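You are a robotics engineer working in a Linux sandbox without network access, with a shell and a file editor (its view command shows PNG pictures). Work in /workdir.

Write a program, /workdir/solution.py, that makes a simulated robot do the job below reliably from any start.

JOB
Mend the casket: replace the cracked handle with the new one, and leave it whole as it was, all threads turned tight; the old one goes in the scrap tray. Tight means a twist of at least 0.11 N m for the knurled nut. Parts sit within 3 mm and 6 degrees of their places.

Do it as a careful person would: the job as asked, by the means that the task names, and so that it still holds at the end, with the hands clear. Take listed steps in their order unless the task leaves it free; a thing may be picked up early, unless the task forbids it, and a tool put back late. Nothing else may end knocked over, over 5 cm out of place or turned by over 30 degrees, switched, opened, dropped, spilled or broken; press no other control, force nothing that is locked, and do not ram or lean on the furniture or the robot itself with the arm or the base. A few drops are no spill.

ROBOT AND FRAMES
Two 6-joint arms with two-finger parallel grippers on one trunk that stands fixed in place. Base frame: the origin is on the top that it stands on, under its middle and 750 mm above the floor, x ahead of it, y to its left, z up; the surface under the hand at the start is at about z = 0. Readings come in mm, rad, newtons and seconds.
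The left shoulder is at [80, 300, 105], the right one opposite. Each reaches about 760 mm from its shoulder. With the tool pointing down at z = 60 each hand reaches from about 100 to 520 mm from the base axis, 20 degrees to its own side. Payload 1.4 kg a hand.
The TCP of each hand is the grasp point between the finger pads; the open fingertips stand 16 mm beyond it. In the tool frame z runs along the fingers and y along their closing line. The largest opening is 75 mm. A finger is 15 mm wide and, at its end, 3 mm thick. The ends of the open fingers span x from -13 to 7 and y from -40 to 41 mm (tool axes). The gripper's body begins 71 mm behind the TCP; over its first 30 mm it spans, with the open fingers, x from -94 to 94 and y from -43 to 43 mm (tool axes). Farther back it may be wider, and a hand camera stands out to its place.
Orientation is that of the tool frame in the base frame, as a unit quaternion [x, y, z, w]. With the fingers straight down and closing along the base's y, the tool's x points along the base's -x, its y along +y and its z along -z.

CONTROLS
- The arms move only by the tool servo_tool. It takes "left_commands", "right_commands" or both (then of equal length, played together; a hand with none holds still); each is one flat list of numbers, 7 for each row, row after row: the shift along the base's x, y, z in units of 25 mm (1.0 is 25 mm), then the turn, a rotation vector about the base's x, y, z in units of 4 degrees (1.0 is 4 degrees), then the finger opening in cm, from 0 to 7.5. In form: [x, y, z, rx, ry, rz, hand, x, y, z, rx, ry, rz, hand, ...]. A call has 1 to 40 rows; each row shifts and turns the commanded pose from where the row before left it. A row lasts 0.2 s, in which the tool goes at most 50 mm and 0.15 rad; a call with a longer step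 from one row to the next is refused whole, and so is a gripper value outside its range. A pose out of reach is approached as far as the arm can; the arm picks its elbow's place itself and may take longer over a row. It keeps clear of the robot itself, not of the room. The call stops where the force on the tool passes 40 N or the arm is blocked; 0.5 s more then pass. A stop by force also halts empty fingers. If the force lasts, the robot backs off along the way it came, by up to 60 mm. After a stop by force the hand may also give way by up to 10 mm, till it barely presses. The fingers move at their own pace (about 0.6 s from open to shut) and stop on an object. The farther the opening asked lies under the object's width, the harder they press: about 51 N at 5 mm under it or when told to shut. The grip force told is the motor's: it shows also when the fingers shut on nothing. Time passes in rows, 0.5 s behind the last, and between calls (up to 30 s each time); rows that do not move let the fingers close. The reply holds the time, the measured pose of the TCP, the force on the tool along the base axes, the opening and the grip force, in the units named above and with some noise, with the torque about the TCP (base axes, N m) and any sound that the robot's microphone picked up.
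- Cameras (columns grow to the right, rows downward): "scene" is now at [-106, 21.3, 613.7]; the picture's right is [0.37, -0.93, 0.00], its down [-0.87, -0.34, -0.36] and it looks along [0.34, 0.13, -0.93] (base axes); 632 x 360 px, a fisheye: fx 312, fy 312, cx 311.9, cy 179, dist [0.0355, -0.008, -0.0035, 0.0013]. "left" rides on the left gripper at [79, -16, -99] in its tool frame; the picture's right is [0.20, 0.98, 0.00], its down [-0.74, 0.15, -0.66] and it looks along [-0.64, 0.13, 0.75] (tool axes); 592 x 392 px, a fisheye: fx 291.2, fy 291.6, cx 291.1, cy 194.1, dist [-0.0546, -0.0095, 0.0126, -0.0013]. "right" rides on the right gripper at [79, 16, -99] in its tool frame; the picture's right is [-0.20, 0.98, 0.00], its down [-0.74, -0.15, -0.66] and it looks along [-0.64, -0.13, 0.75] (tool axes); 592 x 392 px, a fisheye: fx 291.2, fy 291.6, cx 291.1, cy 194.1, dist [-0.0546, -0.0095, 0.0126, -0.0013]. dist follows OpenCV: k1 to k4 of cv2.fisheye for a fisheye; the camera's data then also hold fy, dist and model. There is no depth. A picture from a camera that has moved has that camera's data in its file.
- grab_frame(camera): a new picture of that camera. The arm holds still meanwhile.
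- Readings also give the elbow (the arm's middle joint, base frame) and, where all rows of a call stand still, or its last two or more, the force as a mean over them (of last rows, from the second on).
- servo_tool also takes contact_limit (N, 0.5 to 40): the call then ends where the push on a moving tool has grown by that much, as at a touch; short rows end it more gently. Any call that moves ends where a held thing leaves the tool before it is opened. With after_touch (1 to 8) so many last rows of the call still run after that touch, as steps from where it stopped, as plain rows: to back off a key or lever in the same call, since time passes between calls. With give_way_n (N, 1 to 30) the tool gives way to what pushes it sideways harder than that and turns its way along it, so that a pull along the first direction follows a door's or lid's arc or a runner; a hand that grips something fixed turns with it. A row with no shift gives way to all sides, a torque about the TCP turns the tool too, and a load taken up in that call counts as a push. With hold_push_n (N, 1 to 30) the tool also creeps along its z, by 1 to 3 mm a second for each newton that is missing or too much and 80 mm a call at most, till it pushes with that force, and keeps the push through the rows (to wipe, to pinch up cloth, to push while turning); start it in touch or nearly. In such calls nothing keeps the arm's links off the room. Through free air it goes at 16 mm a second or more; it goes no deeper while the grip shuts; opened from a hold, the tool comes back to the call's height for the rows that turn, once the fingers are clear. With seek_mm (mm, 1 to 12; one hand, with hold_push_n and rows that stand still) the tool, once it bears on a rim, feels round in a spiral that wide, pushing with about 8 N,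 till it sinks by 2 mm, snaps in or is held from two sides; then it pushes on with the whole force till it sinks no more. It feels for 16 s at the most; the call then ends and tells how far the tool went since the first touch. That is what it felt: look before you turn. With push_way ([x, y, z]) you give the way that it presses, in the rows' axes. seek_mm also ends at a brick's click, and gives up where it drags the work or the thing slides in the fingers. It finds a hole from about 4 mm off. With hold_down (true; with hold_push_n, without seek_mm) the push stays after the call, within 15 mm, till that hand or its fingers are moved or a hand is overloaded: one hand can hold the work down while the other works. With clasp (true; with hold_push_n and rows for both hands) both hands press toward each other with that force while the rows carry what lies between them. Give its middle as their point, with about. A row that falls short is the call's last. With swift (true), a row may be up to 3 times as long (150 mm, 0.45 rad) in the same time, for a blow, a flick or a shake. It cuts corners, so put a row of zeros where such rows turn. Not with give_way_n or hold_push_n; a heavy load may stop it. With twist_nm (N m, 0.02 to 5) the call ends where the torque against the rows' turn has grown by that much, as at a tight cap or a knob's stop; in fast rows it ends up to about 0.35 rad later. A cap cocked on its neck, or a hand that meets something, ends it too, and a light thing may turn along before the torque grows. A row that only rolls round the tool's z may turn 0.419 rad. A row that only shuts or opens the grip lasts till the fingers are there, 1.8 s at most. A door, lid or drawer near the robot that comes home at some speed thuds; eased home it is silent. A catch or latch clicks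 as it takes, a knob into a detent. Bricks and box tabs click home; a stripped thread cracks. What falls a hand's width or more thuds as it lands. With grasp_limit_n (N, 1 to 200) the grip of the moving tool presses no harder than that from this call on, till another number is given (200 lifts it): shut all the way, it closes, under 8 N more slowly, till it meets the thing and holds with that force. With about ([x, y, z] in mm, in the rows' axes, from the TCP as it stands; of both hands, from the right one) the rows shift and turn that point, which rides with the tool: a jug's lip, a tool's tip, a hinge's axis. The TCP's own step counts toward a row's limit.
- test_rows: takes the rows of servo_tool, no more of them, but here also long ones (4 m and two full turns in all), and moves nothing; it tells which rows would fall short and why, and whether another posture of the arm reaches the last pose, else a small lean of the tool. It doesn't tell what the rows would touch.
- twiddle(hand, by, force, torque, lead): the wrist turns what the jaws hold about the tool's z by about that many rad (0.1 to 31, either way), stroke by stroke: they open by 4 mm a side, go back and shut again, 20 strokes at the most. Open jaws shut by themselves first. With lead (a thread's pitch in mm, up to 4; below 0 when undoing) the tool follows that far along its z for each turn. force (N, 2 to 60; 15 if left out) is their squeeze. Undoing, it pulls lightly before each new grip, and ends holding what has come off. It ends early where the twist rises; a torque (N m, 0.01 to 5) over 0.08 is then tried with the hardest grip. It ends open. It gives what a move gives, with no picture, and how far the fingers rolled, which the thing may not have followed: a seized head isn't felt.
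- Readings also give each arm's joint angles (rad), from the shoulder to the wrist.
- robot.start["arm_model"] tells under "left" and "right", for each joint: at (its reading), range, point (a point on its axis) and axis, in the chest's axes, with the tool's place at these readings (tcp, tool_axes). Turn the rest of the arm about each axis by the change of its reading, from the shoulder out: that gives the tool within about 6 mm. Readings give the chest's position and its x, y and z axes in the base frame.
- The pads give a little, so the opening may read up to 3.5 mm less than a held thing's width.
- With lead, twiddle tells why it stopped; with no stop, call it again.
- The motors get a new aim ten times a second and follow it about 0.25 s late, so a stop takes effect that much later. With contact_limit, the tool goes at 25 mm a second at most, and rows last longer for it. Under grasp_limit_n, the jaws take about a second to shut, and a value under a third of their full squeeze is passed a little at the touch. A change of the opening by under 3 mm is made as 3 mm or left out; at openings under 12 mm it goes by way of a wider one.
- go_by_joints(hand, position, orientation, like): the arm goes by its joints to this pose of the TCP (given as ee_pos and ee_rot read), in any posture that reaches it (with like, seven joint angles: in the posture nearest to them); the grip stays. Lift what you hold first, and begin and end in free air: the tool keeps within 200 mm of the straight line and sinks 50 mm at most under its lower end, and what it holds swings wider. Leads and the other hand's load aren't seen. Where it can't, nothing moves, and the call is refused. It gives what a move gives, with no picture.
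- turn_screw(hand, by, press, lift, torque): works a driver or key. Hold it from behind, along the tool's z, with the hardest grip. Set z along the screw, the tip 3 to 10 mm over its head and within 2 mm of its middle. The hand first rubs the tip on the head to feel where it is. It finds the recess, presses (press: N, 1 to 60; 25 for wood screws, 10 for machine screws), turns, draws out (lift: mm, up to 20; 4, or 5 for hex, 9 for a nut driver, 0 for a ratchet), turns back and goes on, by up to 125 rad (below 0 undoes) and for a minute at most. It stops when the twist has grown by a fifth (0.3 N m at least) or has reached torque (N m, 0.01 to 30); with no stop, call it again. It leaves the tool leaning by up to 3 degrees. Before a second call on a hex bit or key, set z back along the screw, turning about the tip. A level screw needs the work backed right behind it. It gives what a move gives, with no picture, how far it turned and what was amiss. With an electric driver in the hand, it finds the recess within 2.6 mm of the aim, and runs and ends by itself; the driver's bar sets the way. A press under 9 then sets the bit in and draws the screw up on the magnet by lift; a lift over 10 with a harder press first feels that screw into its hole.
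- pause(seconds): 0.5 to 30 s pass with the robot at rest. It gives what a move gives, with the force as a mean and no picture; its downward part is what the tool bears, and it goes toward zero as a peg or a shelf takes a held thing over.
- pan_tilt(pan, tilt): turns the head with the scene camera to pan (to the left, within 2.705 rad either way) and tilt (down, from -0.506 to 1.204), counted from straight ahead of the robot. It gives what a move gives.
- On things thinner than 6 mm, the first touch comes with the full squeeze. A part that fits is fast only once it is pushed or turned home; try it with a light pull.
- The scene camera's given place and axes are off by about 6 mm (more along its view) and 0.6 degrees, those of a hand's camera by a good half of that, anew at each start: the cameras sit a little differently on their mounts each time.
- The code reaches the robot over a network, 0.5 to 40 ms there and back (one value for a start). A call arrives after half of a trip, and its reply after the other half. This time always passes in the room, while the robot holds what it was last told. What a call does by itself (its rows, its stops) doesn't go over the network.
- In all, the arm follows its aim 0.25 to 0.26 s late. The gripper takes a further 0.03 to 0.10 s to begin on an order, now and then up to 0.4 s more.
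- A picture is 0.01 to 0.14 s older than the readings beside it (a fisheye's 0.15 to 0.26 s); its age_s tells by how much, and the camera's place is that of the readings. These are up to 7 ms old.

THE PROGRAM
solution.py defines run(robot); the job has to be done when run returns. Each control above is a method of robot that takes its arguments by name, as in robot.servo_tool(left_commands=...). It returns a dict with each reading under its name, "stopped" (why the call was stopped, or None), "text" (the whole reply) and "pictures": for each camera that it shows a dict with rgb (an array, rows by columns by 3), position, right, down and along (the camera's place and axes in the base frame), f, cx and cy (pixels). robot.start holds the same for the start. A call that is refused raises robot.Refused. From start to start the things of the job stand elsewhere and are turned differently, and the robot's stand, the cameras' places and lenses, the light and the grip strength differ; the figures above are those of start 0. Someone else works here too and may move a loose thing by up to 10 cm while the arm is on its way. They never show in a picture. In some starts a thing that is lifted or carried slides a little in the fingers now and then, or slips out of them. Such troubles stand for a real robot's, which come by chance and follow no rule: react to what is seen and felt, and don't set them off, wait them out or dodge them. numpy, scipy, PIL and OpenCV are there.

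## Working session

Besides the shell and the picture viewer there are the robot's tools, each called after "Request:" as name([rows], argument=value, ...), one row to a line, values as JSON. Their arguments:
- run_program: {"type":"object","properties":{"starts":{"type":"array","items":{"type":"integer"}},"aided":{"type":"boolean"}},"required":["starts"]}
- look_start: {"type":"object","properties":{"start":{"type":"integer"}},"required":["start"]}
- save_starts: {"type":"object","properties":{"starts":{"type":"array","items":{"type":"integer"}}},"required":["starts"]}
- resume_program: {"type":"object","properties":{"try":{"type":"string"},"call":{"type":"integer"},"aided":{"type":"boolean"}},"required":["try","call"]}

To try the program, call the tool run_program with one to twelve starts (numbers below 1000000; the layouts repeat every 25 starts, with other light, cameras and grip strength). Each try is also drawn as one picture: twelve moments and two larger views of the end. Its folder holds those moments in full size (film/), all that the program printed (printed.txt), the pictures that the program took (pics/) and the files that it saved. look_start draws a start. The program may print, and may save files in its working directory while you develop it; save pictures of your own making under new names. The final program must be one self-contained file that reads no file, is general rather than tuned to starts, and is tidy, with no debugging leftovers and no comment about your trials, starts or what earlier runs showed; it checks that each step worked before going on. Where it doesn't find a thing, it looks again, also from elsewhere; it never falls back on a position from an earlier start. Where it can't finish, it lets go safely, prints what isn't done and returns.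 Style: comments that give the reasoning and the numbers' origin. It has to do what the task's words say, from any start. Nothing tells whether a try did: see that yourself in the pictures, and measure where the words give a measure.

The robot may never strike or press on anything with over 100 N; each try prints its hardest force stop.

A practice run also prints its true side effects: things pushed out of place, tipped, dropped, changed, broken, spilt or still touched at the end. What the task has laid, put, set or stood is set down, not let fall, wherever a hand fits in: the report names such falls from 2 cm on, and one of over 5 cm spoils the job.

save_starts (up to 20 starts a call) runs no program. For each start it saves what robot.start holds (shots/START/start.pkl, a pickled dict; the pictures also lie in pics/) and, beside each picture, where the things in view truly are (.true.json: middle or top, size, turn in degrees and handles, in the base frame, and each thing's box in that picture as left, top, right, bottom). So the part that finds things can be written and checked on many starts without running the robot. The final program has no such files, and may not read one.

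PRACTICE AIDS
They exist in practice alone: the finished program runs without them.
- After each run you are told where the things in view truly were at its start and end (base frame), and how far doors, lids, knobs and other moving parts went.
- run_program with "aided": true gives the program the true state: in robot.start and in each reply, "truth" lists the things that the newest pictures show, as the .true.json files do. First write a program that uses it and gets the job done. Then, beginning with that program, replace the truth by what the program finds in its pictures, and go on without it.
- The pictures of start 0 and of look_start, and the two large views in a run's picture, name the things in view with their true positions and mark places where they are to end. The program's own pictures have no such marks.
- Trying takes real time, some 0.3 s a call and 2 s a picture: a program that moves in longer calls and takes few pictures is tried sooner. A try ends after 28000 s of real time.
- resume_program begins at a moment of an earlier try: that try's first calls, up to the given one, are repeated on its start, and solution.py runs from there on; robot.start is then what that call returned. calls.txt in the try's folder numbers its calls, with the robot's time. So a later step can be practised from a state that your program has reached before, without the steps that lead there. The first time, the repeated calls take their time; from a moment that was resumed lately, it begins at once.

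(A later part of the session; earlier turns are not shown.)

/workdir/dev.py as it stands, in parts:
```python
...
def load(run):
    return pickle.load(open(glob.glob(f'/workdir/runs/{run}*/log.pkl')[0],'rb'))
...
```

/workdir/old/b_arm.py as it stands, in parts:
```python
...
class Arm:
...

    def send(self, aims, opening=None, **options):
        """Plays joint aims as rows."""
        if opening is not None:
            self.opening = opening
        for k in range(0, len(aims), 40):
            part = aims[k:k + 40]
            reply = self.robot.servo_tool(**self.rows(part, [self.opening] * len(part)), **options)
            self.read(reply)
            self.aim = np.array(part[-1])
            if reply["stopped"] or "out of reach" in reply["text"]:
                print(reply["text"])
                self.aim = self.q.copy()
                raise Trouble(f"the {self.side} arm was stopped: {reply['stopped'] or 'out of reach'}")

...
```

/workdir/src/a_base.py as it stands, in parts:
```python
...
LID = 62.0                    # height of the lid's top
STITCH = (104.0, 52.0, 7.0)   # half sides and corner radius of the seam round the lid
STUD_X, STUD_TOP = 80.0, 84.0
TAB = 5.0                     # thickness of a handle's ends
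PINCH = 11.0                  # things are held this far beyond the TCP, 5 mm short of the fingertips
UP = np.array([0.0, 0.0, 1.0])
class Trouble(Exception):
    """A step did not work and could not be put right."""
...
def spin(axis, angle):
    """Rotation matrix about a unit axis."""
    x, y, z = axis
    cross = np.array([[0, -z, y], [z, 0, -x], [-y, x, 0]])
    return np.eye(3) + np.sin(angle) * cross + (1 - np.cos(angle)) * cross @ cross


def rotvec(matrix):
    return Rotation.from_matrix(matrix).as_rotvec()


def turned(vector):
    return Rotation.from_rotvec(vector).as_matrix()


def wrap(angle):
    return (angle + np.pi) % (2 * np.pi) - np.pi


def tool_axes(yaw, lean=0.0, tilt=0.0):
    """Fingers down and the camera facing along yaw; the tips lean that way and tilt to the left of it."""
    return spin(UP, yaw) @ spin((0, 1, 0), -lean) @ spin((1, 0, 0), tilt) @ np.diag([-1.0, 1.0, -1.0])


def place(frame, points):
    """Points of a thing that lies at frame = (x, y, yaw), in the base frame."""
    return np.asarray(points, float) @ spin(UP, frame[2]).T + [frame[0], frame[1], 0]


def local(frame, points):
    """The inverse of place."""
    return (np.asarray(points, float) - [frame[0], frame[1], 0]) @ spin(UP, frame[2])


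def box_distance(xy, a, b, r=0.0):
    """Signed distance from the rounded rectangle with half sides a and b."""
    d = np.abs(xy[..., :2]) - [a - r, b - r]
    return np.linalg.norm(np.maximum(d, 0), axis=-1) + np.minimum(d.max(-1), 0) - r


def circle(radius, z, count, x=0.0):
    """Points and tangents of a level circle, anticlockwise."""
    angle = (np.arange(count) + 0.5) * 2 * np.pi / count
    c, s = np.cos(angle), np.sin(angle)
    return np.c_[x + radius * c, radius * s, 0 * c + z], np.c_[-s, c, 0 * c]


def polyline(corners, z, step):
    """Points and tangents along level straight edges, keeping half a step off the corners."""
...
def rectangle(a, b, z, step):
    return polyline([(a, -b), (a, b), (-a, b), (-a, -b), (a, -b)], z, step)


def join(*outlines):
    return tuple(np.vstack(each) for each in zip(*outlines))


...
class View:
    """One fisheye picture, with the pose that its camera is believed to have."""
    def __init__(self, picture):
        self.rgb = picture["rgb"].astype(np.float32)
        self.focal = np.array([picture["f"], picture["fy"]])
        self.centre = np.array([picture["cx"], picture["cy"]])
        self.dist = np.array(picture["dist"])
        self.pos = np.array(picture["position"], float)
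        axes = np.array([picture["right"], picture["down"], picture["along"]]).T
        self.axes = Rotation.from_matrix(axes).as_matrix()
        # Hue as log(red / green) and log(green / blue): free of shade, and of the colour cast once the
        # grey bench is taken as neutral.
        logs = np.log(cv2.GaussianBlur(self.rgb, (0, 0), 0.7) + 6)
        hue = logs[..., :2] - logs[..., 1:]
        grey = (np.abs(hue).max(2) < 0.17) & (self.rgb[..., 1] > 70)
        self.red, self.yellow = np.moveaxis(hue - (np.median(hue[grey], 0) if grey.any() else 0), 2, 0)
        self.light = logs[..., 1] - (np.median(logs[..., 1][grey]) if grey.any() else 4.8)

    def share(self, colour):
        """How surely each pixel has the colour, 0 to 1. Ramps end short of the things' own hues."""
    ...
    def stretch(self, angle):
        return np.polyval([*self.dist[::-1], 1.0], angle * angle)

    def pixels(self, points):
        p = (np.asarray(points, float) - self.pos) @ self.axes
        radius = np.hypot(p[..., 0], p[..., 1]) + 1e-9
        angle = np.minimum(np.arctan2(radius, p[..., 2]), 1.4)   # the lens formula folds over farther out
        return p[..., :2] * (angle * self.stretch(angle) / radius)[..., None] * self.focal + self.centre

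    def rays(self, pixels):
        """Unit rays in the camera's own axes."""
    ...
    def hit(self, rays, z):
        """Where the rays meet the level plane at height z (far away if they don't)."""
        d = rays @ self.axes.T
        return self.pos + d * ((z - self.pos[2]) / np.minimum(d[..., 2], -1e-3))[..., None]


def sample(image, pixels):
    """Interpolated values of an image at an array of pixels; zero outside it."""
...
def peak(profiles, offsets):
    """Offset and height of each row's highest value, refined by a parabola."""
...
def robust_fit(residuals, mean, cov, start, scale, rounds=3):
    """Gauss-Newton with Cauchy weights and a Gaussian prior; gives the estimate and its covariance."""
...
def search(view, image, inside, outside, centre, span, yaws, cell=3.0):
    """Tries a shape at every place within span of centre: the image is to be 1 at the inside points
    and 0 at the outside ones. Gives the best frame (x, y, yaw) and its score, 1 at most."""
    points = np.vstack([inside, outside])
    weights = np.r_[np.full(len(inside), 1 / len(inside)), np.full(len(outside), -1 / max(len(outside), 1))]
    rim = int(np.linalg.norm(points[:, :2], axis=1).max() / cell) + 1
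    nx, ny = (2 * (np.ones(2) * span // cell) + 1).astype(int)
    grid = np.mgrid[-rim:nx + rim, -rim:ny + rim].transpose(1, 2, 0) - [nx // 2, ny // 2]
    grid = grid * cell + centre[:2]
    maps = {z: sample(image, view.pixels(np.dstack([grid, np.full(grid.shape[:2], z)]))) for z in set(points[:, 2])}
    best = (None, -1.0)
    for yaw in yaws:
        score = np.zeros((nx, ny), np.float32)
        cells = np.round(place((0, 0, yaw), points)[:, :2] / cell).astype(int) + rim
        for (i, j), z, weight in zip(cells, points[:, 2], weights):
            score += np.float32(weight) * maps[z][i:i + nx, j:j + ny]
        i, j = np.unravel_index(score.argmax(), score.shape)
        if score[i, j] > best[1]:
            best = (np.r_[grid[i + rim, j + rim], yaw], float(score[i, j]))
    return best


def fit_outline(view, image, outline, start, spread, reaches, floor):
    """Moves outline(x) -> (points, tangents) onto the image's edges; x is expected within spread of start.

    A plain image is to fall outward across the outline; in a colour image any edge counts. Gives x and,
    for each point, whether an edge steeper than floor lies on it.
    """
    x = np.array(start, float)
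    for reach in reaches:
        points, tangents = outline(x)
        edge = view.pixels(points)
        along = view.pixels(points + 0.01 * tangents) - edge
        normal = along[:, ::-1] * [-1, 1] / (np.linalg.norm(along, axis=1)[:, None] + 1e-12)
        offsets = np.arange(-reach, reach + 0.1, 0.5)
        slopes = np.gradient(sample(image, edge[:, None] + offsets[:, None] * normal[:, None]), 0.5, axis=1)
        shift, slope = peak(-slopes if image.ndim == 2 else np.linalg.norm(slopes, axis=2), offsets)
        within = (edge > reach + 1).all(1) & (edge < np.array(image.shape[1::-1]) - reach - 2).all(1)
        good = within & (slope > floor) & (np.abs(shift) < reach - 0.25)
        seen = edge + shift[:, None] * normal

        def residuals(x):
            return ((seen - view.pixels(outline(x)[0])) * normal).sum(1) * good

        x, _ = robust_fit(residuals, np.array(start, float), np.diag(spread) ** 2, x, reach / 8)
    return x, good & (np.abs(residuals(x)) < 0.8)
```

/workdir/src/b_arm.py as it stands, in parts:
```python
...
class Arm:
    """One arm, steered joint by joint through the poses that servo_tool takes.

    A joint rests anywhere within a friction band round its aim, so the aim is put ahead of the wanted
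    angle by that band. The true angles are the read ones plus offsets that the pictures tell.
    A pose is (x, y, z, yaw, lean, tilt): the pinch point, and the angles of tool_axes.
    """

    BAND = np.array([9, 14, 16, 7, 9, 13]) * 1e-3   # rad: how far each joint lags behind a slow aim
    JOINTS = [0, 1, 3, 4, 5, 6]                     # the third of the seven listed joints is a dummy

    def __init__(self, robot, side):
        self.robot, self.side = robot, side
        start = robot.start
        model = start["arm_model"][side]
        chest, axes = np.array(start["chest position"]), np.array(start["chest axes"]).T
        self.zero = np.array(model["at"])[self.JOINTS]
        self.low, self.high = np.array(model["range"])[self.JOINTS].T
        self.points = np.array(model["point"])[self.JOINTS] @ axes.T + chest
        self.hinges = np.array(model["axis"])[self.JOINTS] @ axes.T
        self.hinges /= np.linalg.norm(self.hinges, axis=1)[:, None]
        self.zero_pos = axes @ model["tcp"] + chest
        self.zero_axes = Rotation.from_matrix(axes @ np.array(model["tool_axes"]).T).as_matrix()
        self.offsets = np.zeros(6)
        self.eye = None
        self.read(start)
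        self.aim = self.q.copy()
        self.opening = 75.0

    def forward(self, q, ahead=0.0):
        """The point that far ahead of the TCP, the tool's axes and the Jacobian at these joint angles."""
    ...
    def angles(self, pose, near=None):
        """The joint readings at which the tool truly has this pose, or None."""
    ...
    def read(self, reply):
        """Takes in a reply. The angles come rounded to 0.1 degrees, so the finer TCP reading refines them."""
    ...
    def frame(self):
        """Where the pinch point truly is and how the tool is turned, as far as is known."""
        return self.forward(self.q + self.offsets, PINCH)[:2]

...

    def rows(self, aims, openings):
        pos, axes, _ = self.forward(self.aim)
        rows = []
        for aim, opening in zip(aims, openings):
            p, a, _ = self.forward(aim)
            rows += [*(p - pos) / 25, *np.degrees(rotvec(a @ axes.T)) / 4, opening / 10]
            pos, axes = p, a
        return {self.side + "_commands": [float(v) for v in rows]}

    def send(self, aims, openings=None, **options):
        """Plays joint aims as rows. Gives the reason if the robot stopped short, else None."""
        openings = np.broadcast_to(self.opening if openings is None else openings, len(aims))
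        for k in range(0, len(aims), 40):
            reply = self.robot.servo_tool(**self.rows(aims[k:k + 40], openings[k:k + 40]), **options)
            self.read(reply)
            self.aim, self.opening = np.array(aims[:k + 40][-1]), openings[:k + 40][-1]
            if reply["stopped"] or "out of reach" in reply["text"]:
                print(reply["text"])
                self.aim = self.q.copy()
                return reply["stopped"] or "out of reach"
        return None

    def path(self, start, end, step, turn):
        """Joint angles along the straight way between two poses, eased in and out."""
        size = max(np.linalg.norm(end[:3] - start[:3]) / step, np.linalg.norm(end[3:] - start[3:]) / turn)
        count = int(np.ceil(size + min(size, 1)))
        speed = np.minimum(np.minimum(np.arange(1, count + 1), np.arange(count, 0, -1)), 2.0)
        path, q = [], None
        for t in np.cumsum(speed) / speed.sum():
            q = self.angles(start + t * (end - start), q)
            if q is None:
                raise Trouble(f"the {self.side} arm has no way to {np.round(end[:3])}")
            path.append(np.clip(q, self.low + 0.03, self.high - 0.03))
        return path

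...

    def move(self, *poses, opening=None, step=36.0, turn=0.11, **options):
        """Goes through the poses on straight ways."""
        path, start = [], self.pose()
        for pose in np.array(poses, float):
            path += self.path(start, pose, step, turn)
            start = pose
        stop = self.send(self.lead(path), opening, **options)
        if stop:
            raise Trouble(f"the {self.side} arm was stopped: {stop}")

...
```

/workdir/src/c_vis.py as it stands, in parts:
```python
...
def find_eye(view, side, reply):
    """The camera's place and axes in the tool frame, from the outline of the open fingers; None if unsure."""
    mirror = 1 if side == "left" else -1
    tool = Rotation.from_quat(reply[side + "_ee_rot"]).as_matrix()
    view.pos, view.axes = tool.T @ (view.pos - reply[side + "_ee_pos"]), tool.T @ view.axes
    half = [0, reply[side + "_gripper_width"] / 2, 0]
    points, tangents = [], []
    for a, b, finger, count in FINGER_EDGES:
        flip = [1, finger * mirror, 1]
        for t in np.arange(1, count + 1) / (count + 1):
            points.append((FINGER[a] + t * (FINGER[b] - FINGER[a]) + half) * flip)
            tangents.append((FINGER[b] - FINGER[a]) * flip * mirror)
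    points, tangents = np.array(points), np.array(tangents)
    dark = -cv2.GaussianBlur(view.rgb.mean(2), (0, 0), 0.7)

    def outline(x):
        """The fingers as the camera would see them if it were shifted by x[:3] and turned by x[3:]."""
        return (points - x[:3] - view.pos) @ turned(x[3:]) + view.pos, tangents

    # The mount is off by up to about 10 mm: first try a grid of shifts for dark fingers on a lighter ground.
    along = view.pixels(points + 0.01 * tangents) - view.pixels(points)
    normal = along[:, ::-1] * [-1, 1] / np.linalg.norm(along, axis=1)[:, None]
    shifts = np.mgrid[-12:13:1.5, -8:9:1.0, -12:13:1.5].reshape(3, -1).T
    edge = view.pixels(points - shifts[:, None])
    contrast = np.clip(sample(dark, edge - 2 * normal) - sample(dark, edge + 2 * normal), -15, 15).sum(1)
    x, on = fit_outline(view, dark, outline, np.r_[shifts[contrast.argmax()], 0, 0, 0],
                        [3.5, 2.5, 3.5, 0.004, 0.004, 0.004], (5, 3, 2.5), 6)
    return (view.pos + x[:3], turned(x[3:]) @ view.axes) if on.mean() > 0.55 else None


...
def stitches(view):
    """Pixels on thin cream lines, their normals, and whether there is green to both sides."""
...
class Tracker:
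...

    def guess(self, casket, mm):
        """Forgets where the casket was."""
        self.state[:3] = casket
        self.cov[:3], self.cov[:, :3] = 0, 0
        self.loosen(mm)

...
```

View /workdir/pics/m1.png

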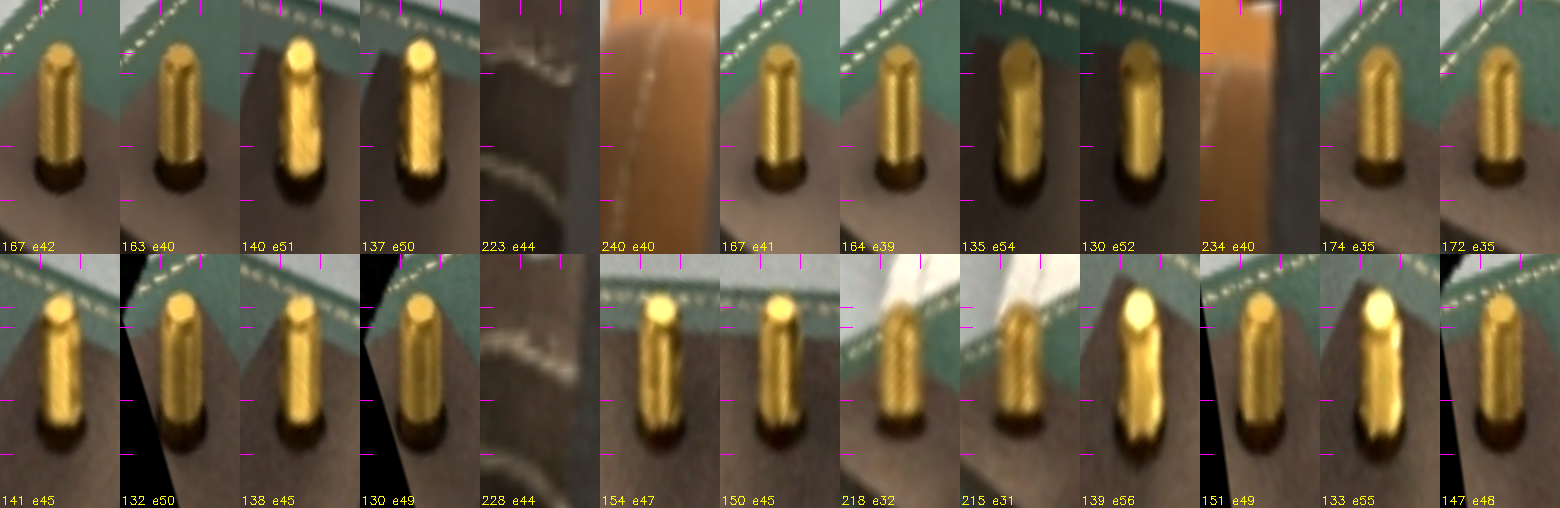

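```bash
cd /workdir; mkdir -p old/v1; cp src/* old/v1/; python3 - <<'E'
import re
s=open('src/a_base.py').read()
s=s.replace("STUD_X, STUD_TOP = 80.0, 84.0\n","STUD_X, STUD_TOP = 80.0, 84.0\nSHANK = 70.0                  # below its thread a stud is plain, with a ledge that can hold up a part\n")
s=s.replace("""        self.light = logs[..., 1] - (np.median(logs[..., 1][grey]) if grey.any() else 4.8)
""","""        self.light = logs[..., 1] - (np.median(logs[..., 1][grey]) if grey.any() else 4.8)
        self.clear = (self.rgb.max(2) > 3).astype(np.float32)   # 0 outside the lens's circle and behind the fingers
""")
open('src/a_base.py','w').write(s)

s=open('src/b_arm.py').read()
s=s.replace("""    JOINTS = [0, 1, 3, 4, 5, 6]                     # the third of the seven listed joints is a dummy
""","""    JOINTS = [0, 1, 3, 4, 5, 6]                     # the third of the seven listed joints is a dummy
    DITHER = np.array([35, -30, 26, -22, 19, -16, 13, -10, 0]) * 1e-3   # from well over the band down to nothing
""")
s=s.replace("""        self.offsets = np.zeros(6)
        self.eye = None
""","""        self.offsets = np.zeros(6)
        self.drift = np.zeros(3)
        self.eye = None
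""")
a=s.index("    def send(self"); b=s.index("    def path(self")
s=s[:a]+'''    def send(self, aims, opening=None, **options):
        """Plays joint aims as rows. The first row after a lag may be long, hence swift."""
        self.opening = self.opening if opening is None else opening
        for k in range(0, len(aims), 40):
            reply = self.robot.servo_tool(**self.rows(aims[k:k + 40]), swift=True, **options)
            self.read(reply)
            self.aim = np.array(aims[:k + 40][-1])
            if reply["stopped"] or "out of reach" in reply["text"]:
                self.aim = self.q.copy()
                raise Trouble(f"the {self.side} arm was stopped: {reply['stopped'] or 'out of reach'}")

'''+s[b:]
s=s.replace("def rows(self, aims, openings):","def rows(self, aims):").replace("for aim, opening in zip(aims, openings):","for aim in aims:").replace("/ 4, opening / 10]","/ 4, self.opening / 10]")
a=s.index("    def move(self")
s=s[:a]+'''    def move(self, *poses, opening=None, step=36.0, turn=0.11):
        """Goes through the poses on straight ways, by at most step mm and turn rad a row."""
        path, start = [], self.pose()
        for pose in np.array(poses, float):
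            path += self.path(start, pose, step, turn)
            start = pose
        if path:
            self.send(self.lead(path), opening)

    def grip(self, opening, force=200):
        """Opens or shuts the fingers where they are."""
        self.send([self.aim], opening, grasp_limit_n=force)

    def settle(self, pose, within=2.5, height=0.8, tries=4):
        """Edges all joints on until the tool is roughly at the pose."""
        for _ in range(tries):
            p, a, jac = self.forward(self.q + self.offsets, PINCH)
            error, turn = pose[:3] - p, rotvec(tool_axes(*pose[3:]) @ a.T)
            if abs(error[2]) < height and np.linalg.norm(turn) < 0.014 and np.linalg.norm(error) < within:
                return
            step = np.linalg.solve(jac, np.r_[error, turn])
            step /= max(1, np.abs(step).max() / 0.05)
            lead = self.aim - self.q
            ahead = np.sign(step) * np.clip(np.sign(step) * lead, 0.8 * self.BAND, 2.2 * self.BAND)
            rest = np.clip(lead, -0.8 * self.BAND, 0.8 * self.BAND)
            self.send([self.q + np.where(np.abs(step) > 1.5e-3, step + ahead, rest)] * 2)

    def nudge(self, point, shift, turn=0.0):
        """Shifts a point that rides with the tool sideways, and turns it about the vertical, by the wrist alone.

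        Pushed slowly, a joint sticks and then jumps by up to 3 mm at the fingertips. Shaken ever more gently
        it comes to rest within 0.3 mm of the aim, but for a steady drift that is learnt here.
        """
        pinch, _, jac = self.forward(self.q + self.offsets, PINCH)
        moves = jac[:3, 3:] + np.cross(jac[3:, 3:].T, point - pinch).T
        system = np.vstack([moves[:2], STUD_X * jac[5, 3:]])
        goal = self.q[3:] + np.linalg.solve(system, [*shift[:2], STUD_X * turn])
        for _ in range(3):
            self.send([np.r_[self.q[:3], goal - self.drift + swing] for swing in self.DITHER])
            miss = self.q[3:] - goal
            self.drift = np.clip(self.drift + 0.7 * miss, -0.008, 0.008)
            if np.linalg.norm(system @ miss) < 0.35:
                return

    def sink(self, depth, point=None):
        """Lowers the pinch point or another (below 0: lifts it) by the shoulder alone; gives how far it went.

        The shoulder is about level with the lid, so this way is vertical to 0.5 mm, while the other joints stay
        held by their friction. Whatever is met gets a push of about 1.5 N for each mm that is left.
        """
        pinch, _, jac = self.forward(self.q + self.offsets, PINCH)
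        lever = -(jac[:3, 1] + np.cross(jac[3:, 1], (pinch if point is None else point) - pinch))[2]
        ahead = np.sign(depth) * 0.02 + np.linspace(0, depth / lever, int(abs(depth) / 2) + 2)
        self.send(self.q + np.outer(ahead, np.eye(6)[1]))
        return pinch[2] - self.frame()[0][2]

    def look(self):
        """A picture from the hand's camera, placed by the joint angles. The wrist needs a moment to come to rest."""
        self.read(self.robot.pause(seconds=0.5))
        view = View(self.robot.grab_frame(camera=self.side)["pictures"][self.side])
        self.mount(view, self.offsets)
        self.mask(view)
        return view

    def mount(self, view, offsets):
        pos, axes, _ = self.forward(self.q + offsets)
        view.pos, view.axes = pos + axes @ self.eye[0], axes @ self.eye[1]

    def fingers(self, opening):
        """Points all over each finger, from the pinch point in the tool's axes."""
        corners = FINGER + [0, opening / 2, -PINCH]
        cloud = corners[:, None, None] + np.linspace(0, 1, 6)[:, None] * (corners - corners[:, None])[:, :, None]
        return [cloud.reshape(-1, 3) * [1, sign, 1] for sign in (-1, 1)]

    def mask(self, view):
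        """Marks what the fingers and, from row 300 on, the palm hide."""
        point, axes = self.frame()
        for finger in self.fingers(self.width):
            hull = cv2.convexHull(view.pixels(finger @ axes.T + point).round().astype(np.int32))
            cv2.fillConvexPoly(view.clear, hull, 0)
        view.clear[300:] = 0
        view.clear = cv2.erode(view.clear, np.ones((5, 5)))


'''
open('src/b_arm.py','w').write(s)
E
cat > an29.py <<'E'
from dev import *
# how dark do real pixels get, and where is the lens circle
log=load('012_start0/'[:-1]); 
for run in ('012_start0','012_start3','012_start41'):
    log=load(run); im=log[251 if log[251][0]=='grab_frame' else 23][2]['pictures']['left']['rgb'] if 'pictures' in log[251][2] and log[251][2]['pictures'] else None
    for i,(n,kw,r) in enumerate(log):
        if n=='grab_frame' and kw['camera']=='left' and i>70:
            im=r['pictures']['left']['rgb']; m=im.max(2); print(run,m[:6,:6].max(), (m[60:300,120:470]<=3).sum(), m[60:300,120:470].min(), (m<=3).mean()); break
E
python3 an29.py
```

```text
012_start0 2 1 3 0.04976644373965802Traceback (most recent call last):
  File "/workdir/an29.py", line 5, in <module>
    log=load(run); im=log[251 if log[251][0]=='grab_frame' else 23][2]['pictures']['left']['rgb'] if 'pictures' in log[251][2] and log[251][2]['pictures'] else None
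                                                                                                                   ~~~^^^^^
IndexError: list index out of range
```

```bash
cd /workdir; cat > an29.py <<'E'
from dev import *
for s in (0,3,7,12,20):
    st=pickle.load(open(f'shots/{s}/start.pkl','rb')); o=''
    for c in ('left','right','scene'):
        p=st['pictures'][c]; m=p['rgb'].max(2); yy,xx=np.indices(m.shape); v=View(p); r=np.hypot(xx-p['cx'],yy-p['cy']); r2=np.hypot(xx-m.shape[1]/2,yy-m.shape[0]/2)
        lit=cv2.medianBlur(m,5)>12
        o+=f" {c} f{p['f']:.0f} max lit r {r[lit].max():.0f} {r2[lit].max():.0f} ang {np.arccos(v.rays(np.array([p['cx']+r[lit].max(),p['cy']]))[2]):.3f}"
    print(s,o)
E
python3 an29.py
```

```text
0  left f291 max lit r 307 312 ang 1.126 right f291 max lit r 308 312 ang 1.128 scene f312 max lit r 361 364 ang 1.124
3  left f291 max lit r 308 312 ang 1.128 right f291 max lit r 308 313 ang 1.128 scene f312 max lit r 361 364 ang 1.125
7  left f291 max lit r 308 313 ang 1.128 right f291 max lit r 308 313 ang 1.128 scene f312 max lit r 361 364 ang 1.125
12  left f291 max lit r 308 313 ang 1.128 right f291 max lit r 309 313 ang 1.131 scene f312 max lit r 360 364 ang 1.122
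20  left f291 max lit r 308 313 ang 1.128 right f291 max lit r 308 313 ang 1.128 scene f312 max lit r 360 364 ang 1.123
```

```bash
cd /workdir; python3 - <<'E'
s=open('src/a_base.py').read()
s=s.replace("""        self.clear = (self.rgb.max(2) > 3).astype(np.float32)   # 0 outside the lens's circle and behind the fingers
""","""        # 1 where the picture shows the room: the lens ends 1.12 rad off its axis.
        radius = np.linalg.norm(np.indices(self.light.shape)[::-1].transpose(1, 2, 0) - self.centre, axis=2)
        self.clear = (radius < 1.12 * self.stretch(1.12) * self.focal[0]).astype(np.float32)
""")
s=s.replace('''    """Tries a shape at every place within span of centre: the image is to be 1 at the inside points
    and 0 at the outside ones. Gives the best frame (x, y, yaw) and its score, 1 at most."""''','''    """Tries a shape at every place within span of centre: the image is to be high at the inside points
    and low at the outside ones. Gives the best frame (x, y, yaw) and the difference of the two means."""''')
s=s.replace('''        within = (edge > reach + 1).all(1) & (edge < np.array(image.shape[1::-1]) - reach - 2).all(1)
        good = within & (slope > floor) & (np.abs(shift) < reach - 0.25)
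''','''        shown = sample(view.clear, edge) > 0.99
        good = (sample(view.clear, edge + (shift + 1)[:, None] * normal) > 0.99) & shown
        good &= (slope > floor) & (np.abs(shift) < reach - 0.25)
''')
s=s.replace('''    A plain image is to fall outward across the outline; in a colour image any edge counts. Gives x and,
    for each point, whether an edge steeper than floor lies on it.''','''    The image is to fall outward across the outline, by more than floor for each pixel. Gives x and, for each
    point, whether such an edge lies on it and whether the point is in sight at all.''')
s=s.replace("peak(-slopes if image.ndim == 2 else np.linalg.norm(slopes, axis=2), offsets)","peak(-slopes, offsets)")
s=s.replace("    return x, good & (np.abs(residuals(x)) < 0.8)","    return x, good & (np.abs(residuals(x)) < 0.8), shown")
open('src/a_base.py','w').write(s)

s=open('src/c_vis.py').read()
s=s.replace("x, on = fit_outline(view, dark,","x, on, _ = fit_outline(view, dark,").replace("""                        [3.5, 2.5, 3.5, 0.004, 0.004, 0.004], (5, 3, 2.5), 6)""","""                           [3.5, 2.5, 3.5, 0.004, 0.004, 0.004], (5, 3, 2.5), 6)""")
a=s.index("    def guess(self"); 
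s=s[:a]+'''    def guess(self, casket):
        """Forgets where the casket was, in favour of a rough new place."""
        self.state[:3] = casket
        self.cov[:3], self.cov[:, :3] = 0, 0
        self.cov[:3, :3] = np.diag([15, 15, 0.1]) ** 2

    def update(self, arm, view):
        """Takes in a picture; False if it doesn't show the lid about where it should be."""
        first = 3 + 6 * self.arms.index(arm)
        part = np.r_[:3, first:first + 6]
        seam = stitches(view)
        for pushed in (0.3, 3, 25):   # mm: the casket is light and creeps, or may have been moved
            cov = self.cov.copy()
            cov[:3, :3] += np.diag([pushed, pushed, pushed / 150]) ** 2
            # Sag changes the offsets a little with posture for good, and play by some 2.5 mrad for the moment.
            cov[part[3:], part[3:]] += (3e-4 + 0.002 * np.linalg.norm(arm.q - self.last[arm])) ** 2
            mean, prior = self.state[part], cov[np.ix_(part, part)] + np.diag([0] * 3 + [0.0025] * 6) ** 2
            x, post, fits = self.fit(arm, view, seam, mean, prior)
            if fits:
                gain = cov[:, part] @ np.linalg.inv(prior)
                self.state = self.state + gain @ (x - mean)
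                self.cov = cov + gain @ (post - prior) @ gain.T
                self.last[arm], arm.offsets = arm.q, x[3:]
                break
        arm.mount(view, arm.offsets)
        return fits

    def fit(self, arm, view, seam, mean, prior):
        """The casket's frame and the arm's offsets that lay the stitches on the seam, and whether they do."""
        pixels, normal, green = seam
        rays = view.rays(pixels[:, None] + [[0, 0], [1, 0], [0, 1]])

        def on_lid(x, rays):
            arm.mount(view, x[3:])
            return local(x, view.hit(rays, LID))

        x = mean.copy()
        if np.trace(prior[:2, :2]) > 100:   # a coarse search first, so that the fit starts on the right lines
            arm.mount(view, x[3:])
            image = np.zeros(view.light.shape, np.float32)
            image[tuple(np.clip(pixels[green].round().astype(int), 0, np.array(image.shape[::-1]) - 1).T[::-1])] = 1
            image = cv2.GaussianBlur(cv2.dilate(image, np.ones((7, 7))), (0, 0), 2)
            x[:3], _ = search(view, image, rectangle(*STITCH[:2], LID, 6)[0], np.zeros((0, 3)), x, 44,
                              x[2] + np.arange(-0.15, 0.16, 0.03), 2.0)
        for gate, scale in ((14, 4), (8, 2), (4, 1), (2, 0.5), (1.2, 0.5)):   # pixels
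            d = box_distance(on_lid(x, rays), *STITCH)
            slope = d[:, 1:] - d[:, :1]
            size = np.linalg.norm(slope, axis=1) + 1e-9   # mm for each pixel
            keep = (np.abs(d[:, 0]) < gate * size) & (np.abs((slope * normal).sum(1)) > 0.8 * size) & (size < 3)
            keep &= green | (gate < 5)
            x, post = robust_fit(lambda x: box_distance(on_lid(x, rays[keep, 0]), *STITCH) / size[keep],
                                 mean, prior, x, scale)
        # A right fit has 300 to 800 pixels on the seam, few left over, and surprises by a chi square under 20.
        strays = green & ~keep & (box_distance(on_lid(x, rays[:, 0]), *STITCH) < 4)
        surprise = (x - mean) @ np.linalg.solve(prior, x - mean)
        self.quality = keep.sum(), strays.sum(), surprise, np.sqrt(prior[0, 0])
        return x, post, keep.sum() > 200 and strays.sum() < 0.2 * keep.sum() and surprise < 30


# ---------------------------------------------------------------- the handles, the tray and the casket from afar

# Middle line of a handle's bow: distance from its middle, height, half width, half thickness.
BOW = np.array([[0, 28, 9, 7], [15, 27, 9, 7], [30, 23.5, 9, 6.5], [40, 19, 9, 6], [48, 13, 9, 5], [61, 3, 9, 2.5]])
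TRAY = (112.5, 40.0, 26.0)    # half length, half width and height


def bow(x):
    return [np.interp(np.abs(x), BOW[:, 0], column) for column in BOW[:, 1:].T]


def spot(view, thing, centre, span, level=0.0):
    """Looks for a thing within span of centre; gives its frame, good to some 10 mm, or None."""
    if thing == "casket":
        colour, need = "green", 0.45
        inside = np.vstack([rectangle(104, 52, LID, 20)[0], rectangle(70, 30, LID, 25)[0]])
        outside = np.vstack([rectangle(122, 70, z, 25)[0] for z in (0, LID)])
    elif thing == "tray":
        colour, need = "red", 0.4
        inside = np.vstack([rectangle(106, 34, TRAY[2], 15)[0], rectangle(80, 10, TRAY[2], 25)[0]])
        outside = np.vstack([rectangle(120, 48, z, 20)[0] for z in (0, TRAY[2])])
    else:
        colour, need = ("tan" if thing == "new handle" else "brown"), 0.5
        x = np.r_[-90.0:91:7.5, -90, 90]
        line = np.c_[x, 0 * x, np.round(bow(x)[0] / 6) * 6 + level]
        inside = np.vstack([line + [0, y, 0] for y in (-4, 4)])
        beyond = [[x, y, level + 6] for x in (-108, -101, 101, 108) for y in (-6, -2, 2, 6)]
        outside = np.vstack([line + [0, y, 0] for y in (-21, 21)] + [beyond])
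    image = (view.share(colour) - 0.35) * view.clear   # what is hidden speaks neither for a place nor against it
    frame, score = search(view, image, inside, outside, np.array(centre, float), span, np.radians(np.arange(0, 180, 4)))
    spot.score = score
    return frame if score > need else None


def handle_outline(view, origin, axes):
    """What the camera sees of a handle's edges: the ends' top faces, the holes and the bow's flanks."""
    end = polyline([(63, -12), (94, -12), (94, 12), (63, 12)], TAB, 2.5)
    hole, round_it = circle(3.9, TAB, 16, STUD_X)
    points, tangents = join(end, (hole, -round_it))
    points, tangents = join((points, tangents), (points * [-1, -1, 1], tangents * [-1, -1, 1]))
    x = np.arange(-36.0, 37, 4)
    z, width, depth = bow(x)
    middle = np.c_[x, 0 * x, z]
    along = np.gradient(middle, axis=0)
    across = np.cross(along, middle - (view.pos - origin) @ axes)
    oval = np.c_[depth, width, depth]
    flank = across * oval ** 2 / np.linalg.norm(across * oval, axis=1)[:, None]
    points, tangents = join((points, tangents), (middle + flank, -along), (middle - flank, along))
    return points @ axes.T + origin, tangents @ axes.T


def fit_handle(view, origin, axes, spread, reaches):
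    """The new handle's pose near (origin, axes), and the share of its visible outline that was found."""
    def pose(x):
        return origin + axes @ x[:3], axes @ turned(x[3:])

    # Red less blue is about 120 on the tan leather and near 0 on the bench and the lid alike.
    image = cv2.GaussianBlur(view.rgb[..., 0] - view.rgb[..., 2], (0, 0), 0.6)
    x, on, shown = fit_outline(view, image, lambda x: handle_outline(view, *pose(x)), np.zeros(6), spread, reaches, 5)
    return *pose(x), on.sum() / max(shown.sum(), 70)


def fit_tray(view, frame):
    """The tray's frame near a first guess, and the share of its rim that was found."""
    rim, along = rectangle(*TRAY, 4)
    straight = (np.abs(rim[:, :2]) < np.array(TRAY[:2]) - 8).any(1)

    def outline(x):
        return place(x, rim[straight]) + x[3] * UP, along[straight] @ spin(UP, x[2]).T

    x, on, shown = fit_outline(view, view.share("red"), outline, np.r_[frame, 0], [8, 8, 0.05, 2], (14, 7, 3), 0.05)
    return x[:3], on.sum() / max(shown.sum(), 60)


# ---------------------------------------------------------------- the nuts and collars

def find_disc(view, disc, guess, span):
    """Looks for a nut or collar that lies level at the height of guess, within span of it.

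    Its top mirrors whatever is above, so no colour is expected of it: it is an even ring that ends in an edge
    outward and inward. Gives the middle of its underside, or None. Other things score 0.25 at most.
    """
    cell, rim = 0.5, 30
    half = int(span / cell)
    grid = np.mgrid[-half - rim:half + rim + 1, -half - rim:half + rim + 1, :1][..., 0].transpose(1, 2, 0) * cell
    pixels = view.pixels(grid + guess + disc.height * UP)
    colours = cv2.GaussianBlur(np.log(sample(view.rgb, pixels) + 20), (0, 0), 0.6)
    clear, brass = sample(view.clear, pixels), sample(view.share("brass"), pixels)

    def at(image, radius, angle):
        i, j = (rim + round(radius * f(angle) / cell) for f in (np.cos, np.sin))
        return image[i:i + 2 * half + 1, j:j + 2 * half + 1]

    def differ(a, b):
        return np.tanh(np.linalg.norm(a - b, axis=2) / 0.3)

    score, angles = 0, (np.arange(32) + 0.5) * np.pi / 16
    for radius, outward in ((disc.face, 0.75), (disc.bore, -0.75)):
        for angle in angles:
            beyond, edge, within = (at(colours, radius + k * outward, angle) for k in (1, -1, -3))
            score += at(clear, radius + outward, angle) * (differ(beyond, edge) - differ(edge, within)) / 64
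    find_disc.brass = np.mean([at(brass, 8, angle) for angle in angles], 0)
    i, j = np.unravel_index(score.argmax(), score.shape)
    find_disc.score, find_disc.brass = score[i, j], find_disc.brass[i, j]
    if score[i, j] < 0.27:
        return None
    return guess + np.r_[peak(np.array([score[:, j], score[i]]), np.arange(-half, half + 1) * cell)[0], 0]


'''
open('src/c_vis.py','w').write(s)
E
cat > dev.py <<'E'
import pickle, json, sys, types, glob, os, time
src=''.join(open('/workdir/src/'+f).read() for f in sorted(os.listdir('/workdir/src')) if f[0] in 'abcdefgh' and f.endswith('.py'))
exec(compile(src,'sol','exec'))
np.set_printoptions(precision=2, suppress=True, linewidth=200)
class Fake:
    def __init__(s,start): s.start=start
def load(run):
    return pickle.load(open(f'/workdir/runs/{run}/log.pkl','rb'))
def draw(view,pts,sc=2,col=(255,0,255),im=None):
    if im is None: im=cv2.resize(view.rgb[...,::-1].astype(np.uint8),None,fx=sc,fy=sc,interpolation=cv2.INTER_CUBIC)
    for p in view.pixels(pts).reshape(-1,2):
        cv2.circle(im,(int(round((p[0]+.5)*sc-.5)),int(round((p[1]+.5)*sc-.5))),1,col,-1)
    return im
def metas(run, every=False):
    """yields index, meta, view getter, arm"""
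    log=load(run); arms={s:Arm(Fake(log[0][2]),s) for s in ('left','right')}; m=None
    for i,(n,kw,r) in enumerate(log):
        if n=='grab_frame' and kw['camera']!='scene' and ('meta' in r or every and m):
            if 'meta' in r:
                m=r['meta']; a=arms[m['side']]; a.q,a.offsets,a.eye,a.width=m['q'],m['offsets'],m['eye'],m['width']
            else: a.read(log[i-1][2]); m=dict(m,tag='-',truth=[t for t in r.get('truth',[]) if 'centre' in t])
            yield i,m,(lambda r=r,a=a,m=m: _v(r,a,m)),a
def _v(r,a,m):
    v=View(r['pictures'][m['side']]); a.mount(v,a.offsets); a.mask(v); return v
E
cat > an30.py <<'E'
from dev import *
for run in ['012_start0','012_start3','012_start12','012_start41','012_start30','012_start10']:
    for i,m,getv,a in metas(run,True):
        if m['tag']!='-': continue
        T={t['name']:t for t in m['truth']}; v=getv(); p=a.pose(); o=f'{run[9:]} {i} z{p[2]:.0f} w{a.width:.0f}'
        c=T.get('green casket')
        for name,thing in (('scrap tray','tray'),('new handle','new handle')):
            if name in T and np.hypot(*(np.array(T[name]['centre'][:2])-p[:2]))<110 and (thing=='tray' or a.width>30):
                t=T[name]; f=spot(v,thing,np.array(t['centre'][:2])+[10,-10],130); tf=[*t['centre'][:2],np.radians(t['yaw'])]
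                ax=np.radians(t['yaw'])
                def err(f): return f"{np.round(local([*tf[:2],f[2]],[*f[:2],0])[:2],1)} {np.degrees(wrap(4*(f[2]-ax))/4):.1f}"
                if f is None: o+=f' {thing} none {spot.score:.2f}'; continue
                o+=f' {thing} {spot.score:.2f} {err(f)}'
                if thing=='tray': f,sh=fit_tray(v,f); o+=f' -> {err(f)} {sh:.2f}'
                else:
                    org,axes,sh=fit_handle(v,np.r_[f[:2],0],spin(UP,f[2]),[5,5,2.5,0.01,0.01,0.05],(12,6,3)); o+=f' -> {err([*org[:2],np.arctan2(axes[1,0],axes[0,0])])} z{org[2]:.1f} {sh:.2f}'
        print(o)
E
time python3 an30.py
```

```text
0 187 z129 w18 tray 0.54 [-2.  2.] 0.0 -> [-0.3 -3.6] -0.7 0.61
0 190 z68 w18 tray 0.41 [1. 2.] 0.0 -> [ 1.6 -1. ] -0.3 0.94
0 195 z124 w36 tray 0.52 [ 4. -1.] 0.0 -> [ 1.6 -1.7] -0.8 1.00
0 198 z134 w75 new handle 0.76 [ 1.4 -3.9] 0.0 -> [-0.8 -5.9] -0.4 z-0.4 0.92
0 201 z48 w60 new handle 0.96 [ 3.1 -6.4] 0.0 -> [-0.2 -6. ] -0.5 z-2.6 0.94
0 210 z19 w18
3 180 z127 w18 tray 0.55 [ 7. -1.] 0.0 -> [ 7.  -6.8] -0.2 0.78
3 183 z68 w18 tray none 0.36
3 188 z124 w36 tray 0.52 [13.  5.] 0.0 -> [13.   1.5] -0.0 0.68
3 191 z137 w75 new handle 0.72 [8.3 7.3] 0.0 -> [9.2 8.4] -0.3 z-3.5 0.95
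3 194 z45 w60 new handle 0.95 [10.7  9. ] 0.0 -> [8.9 9.6] -0.3 z-5.2 0.89
3 203 z17 w18
12 187 z127 w18 tray 0.56 [ 4. -1.] 0.0 -> [-3.4 -7.1] 0.1 0.93
12 190 z68 w18 tray 0.41 [10.  5.] 0.0 -> [5.9 1.1] 0.3 1.00
12 195 z124 w36 tray 0.56 [10.  5.] 0.0 -> [4.3 1.3] 0.2 1.00
12 198 z132 w75 new handle 0.90 [-3.1 -7.5] -3.0 -> [ 3.  -6.8] -0.3 z2.9 0.96
12 201 z54 w60 new handle 0.99 [  2.3 -10.5] 1.0 -> [ 3.1 -7.9] 0.0 z2.1 0.93
12 210 z27 w18
41 188 z129 w18 tray 0.56 [-48.8  22.8] -1.0 -> [-48.   20.2] 0.9 0.75
41 191 z70 w18 tray none 0.33
41 196 z126 w36 tray 0.41 [-38.   14.8] -1.0 -> [-37.5  19.5] 1.2 0.68
41 199 z137 w75 new handle 0.90 [-12.9   5.8] -3.0 -> [-18.7   6.2] 0.8 z1.9 0.92
41 202 z53 w61 new handle 0.97 [-14.3  10.5] 1.0 -> [-19.    7.7] 0.9 z1.9 0.94
41 210 z26 w18
30 184 z130 w18 tray 0.55 [ 1. -7.] 0.0 -> [-8.2 -7.4] -0.5 0.83
30 187 z70 w18 tray none 0.35
30 192 z126 w36 tray 0.51 [1. 2.] 0.0 -> [-3.9 -2.2] -0.5 0.98
30 195 z138 w75 new handle 0.84 [-9.9 -3.8] 0.0 -> [-4.  -5.1] -0.9 z2.5 0.98
30 198 z56 w60 new handle 0.90 [-9.9 -3.8] 0.0 -> [-3.1 -3.9] -0.6 z0.9 0.93
30 207 z25 w18
10 182 z129 w18 tray 0.55 [ 1. -1.] 0.0 -> [-5.4 -5.2] -0.1 0.95
10 185 z69 w18 tray none 0.32
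10 190 z125 w36 tray 0.51 [22.  2.] 0.0 -> [22.   0.9] -0.1 0.76
10 193 z137 w75 new handle 0.75 [-4.1 -3.9] 1.0 -> [-1.3 -4.3] -0.6 z0.7 0.88
10 196 z46 w60 new handle 0.62 [-0.9 -4. ] 0.0 -> [ 1.1 -4.5] 0.5 z1.1 0.90
10 203 z15 w17
real	0m6.169s
user	0m5.699s
sys	0m0.556s
```

```bash
cd /workdir; cat > an31.py <<'E'
from dev import *
ims=[]
for run,idx in (('012_start41',(188,191,196)),('012_start3',(180,183,188))):
    for i,m,getv,a in metas(run,True):
        if i in idx:
            v=getv(); t=[t for t in m['truth'] if t['name']=='scrap tray' and len(t['size'])==3][0]; print(t, a.pose())
            if i==idx[0]: f=spot(v,'tray',np.array(t['centre'][:2]),130)
            f,sh=fit_tray(v,f); print(f,sh)
            ims.append(draw(v,place(f,rectangle(*TRAY,4)[0]),1)[:330])
cv2.imwrite('pics/m1.png',np.vstack([np.hstack(ims[:3]),np.hstack(ims[3:])]))
E
python3 an31.py
```

```text
{'name': 'scrap tray', 'centre': [200.0, 207.0, 13.0], 'size': [80.0, 225.0, 26.0], 'yaw': -169.0, 'tilt': 0, 'foot_top_z': [0.0, 26.0]} [244.6  205.89 129.43  -1.4   -0.    -0.  ]
[178.29 211.93   1.78] 0.978494623655914
{'name': 'scrap tray', 'centre': [200.0, 207.0, 13.0], 'size': [80.0, 225.0, 26.0], 'yaw': -169.0, 'tilt': 0, 'foot_top_z': [0.0, 26.0]} [185.9  156.75  70.    -1.36  -0.01  -0.  ]
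[177.14 211.68   1.78] 0.9264705882352942
{'name': 'scrap tray', 'centre': [200.0, 207.0, 13.0], 'size': [80.0, 225.0, 26.0], 'yaw': -169.0, 'tilt': 0, 'foot_top_z': [0.0, 26.0]} [190.29 155.4  126.49  -1.36   0.     0.  ]
[179.28 210.75   1.78] 0.9342105263157895
{'name': 'scrap tray', 'centre': [245.0, 267.0, 13.0], 'size': [80.0, 225.0, 26.0], 'yaw': -90.0, 'tilt': 0, 'foot_top_z': [0.0, 26.0]} [253.91 186.94 127.01   0.01   0.     0.01]
[254.   260.03  -0.  ] 0.8255813953488372
{'name': 'scrap tray', 'centre': [245.0, 267.0, 13.0], 'size': [80.0, 225.0, 26.0], 'yaw': -90.0, 'tilt': 0, 'foot_top_z': [0.0, 26.0]} [220.65 261.41  67.54  -0.01  -0.01   0.  ]
[253.91 267.66   0.  ] 0.821917808219178
{'name': 'scrap tray', 'centre': [245.0, 267.0, 13.0], 'size': [80.0, 225.0, 26.0], 'yaw': -90.0, 'tilt': 0, 'foot_top_z': [0.0, 26.0]} [223.85 260.92 123.95  -0.01   0.01  -0.  ]
[253.92 268.49  -0.  ] 0.7126436781609196
```

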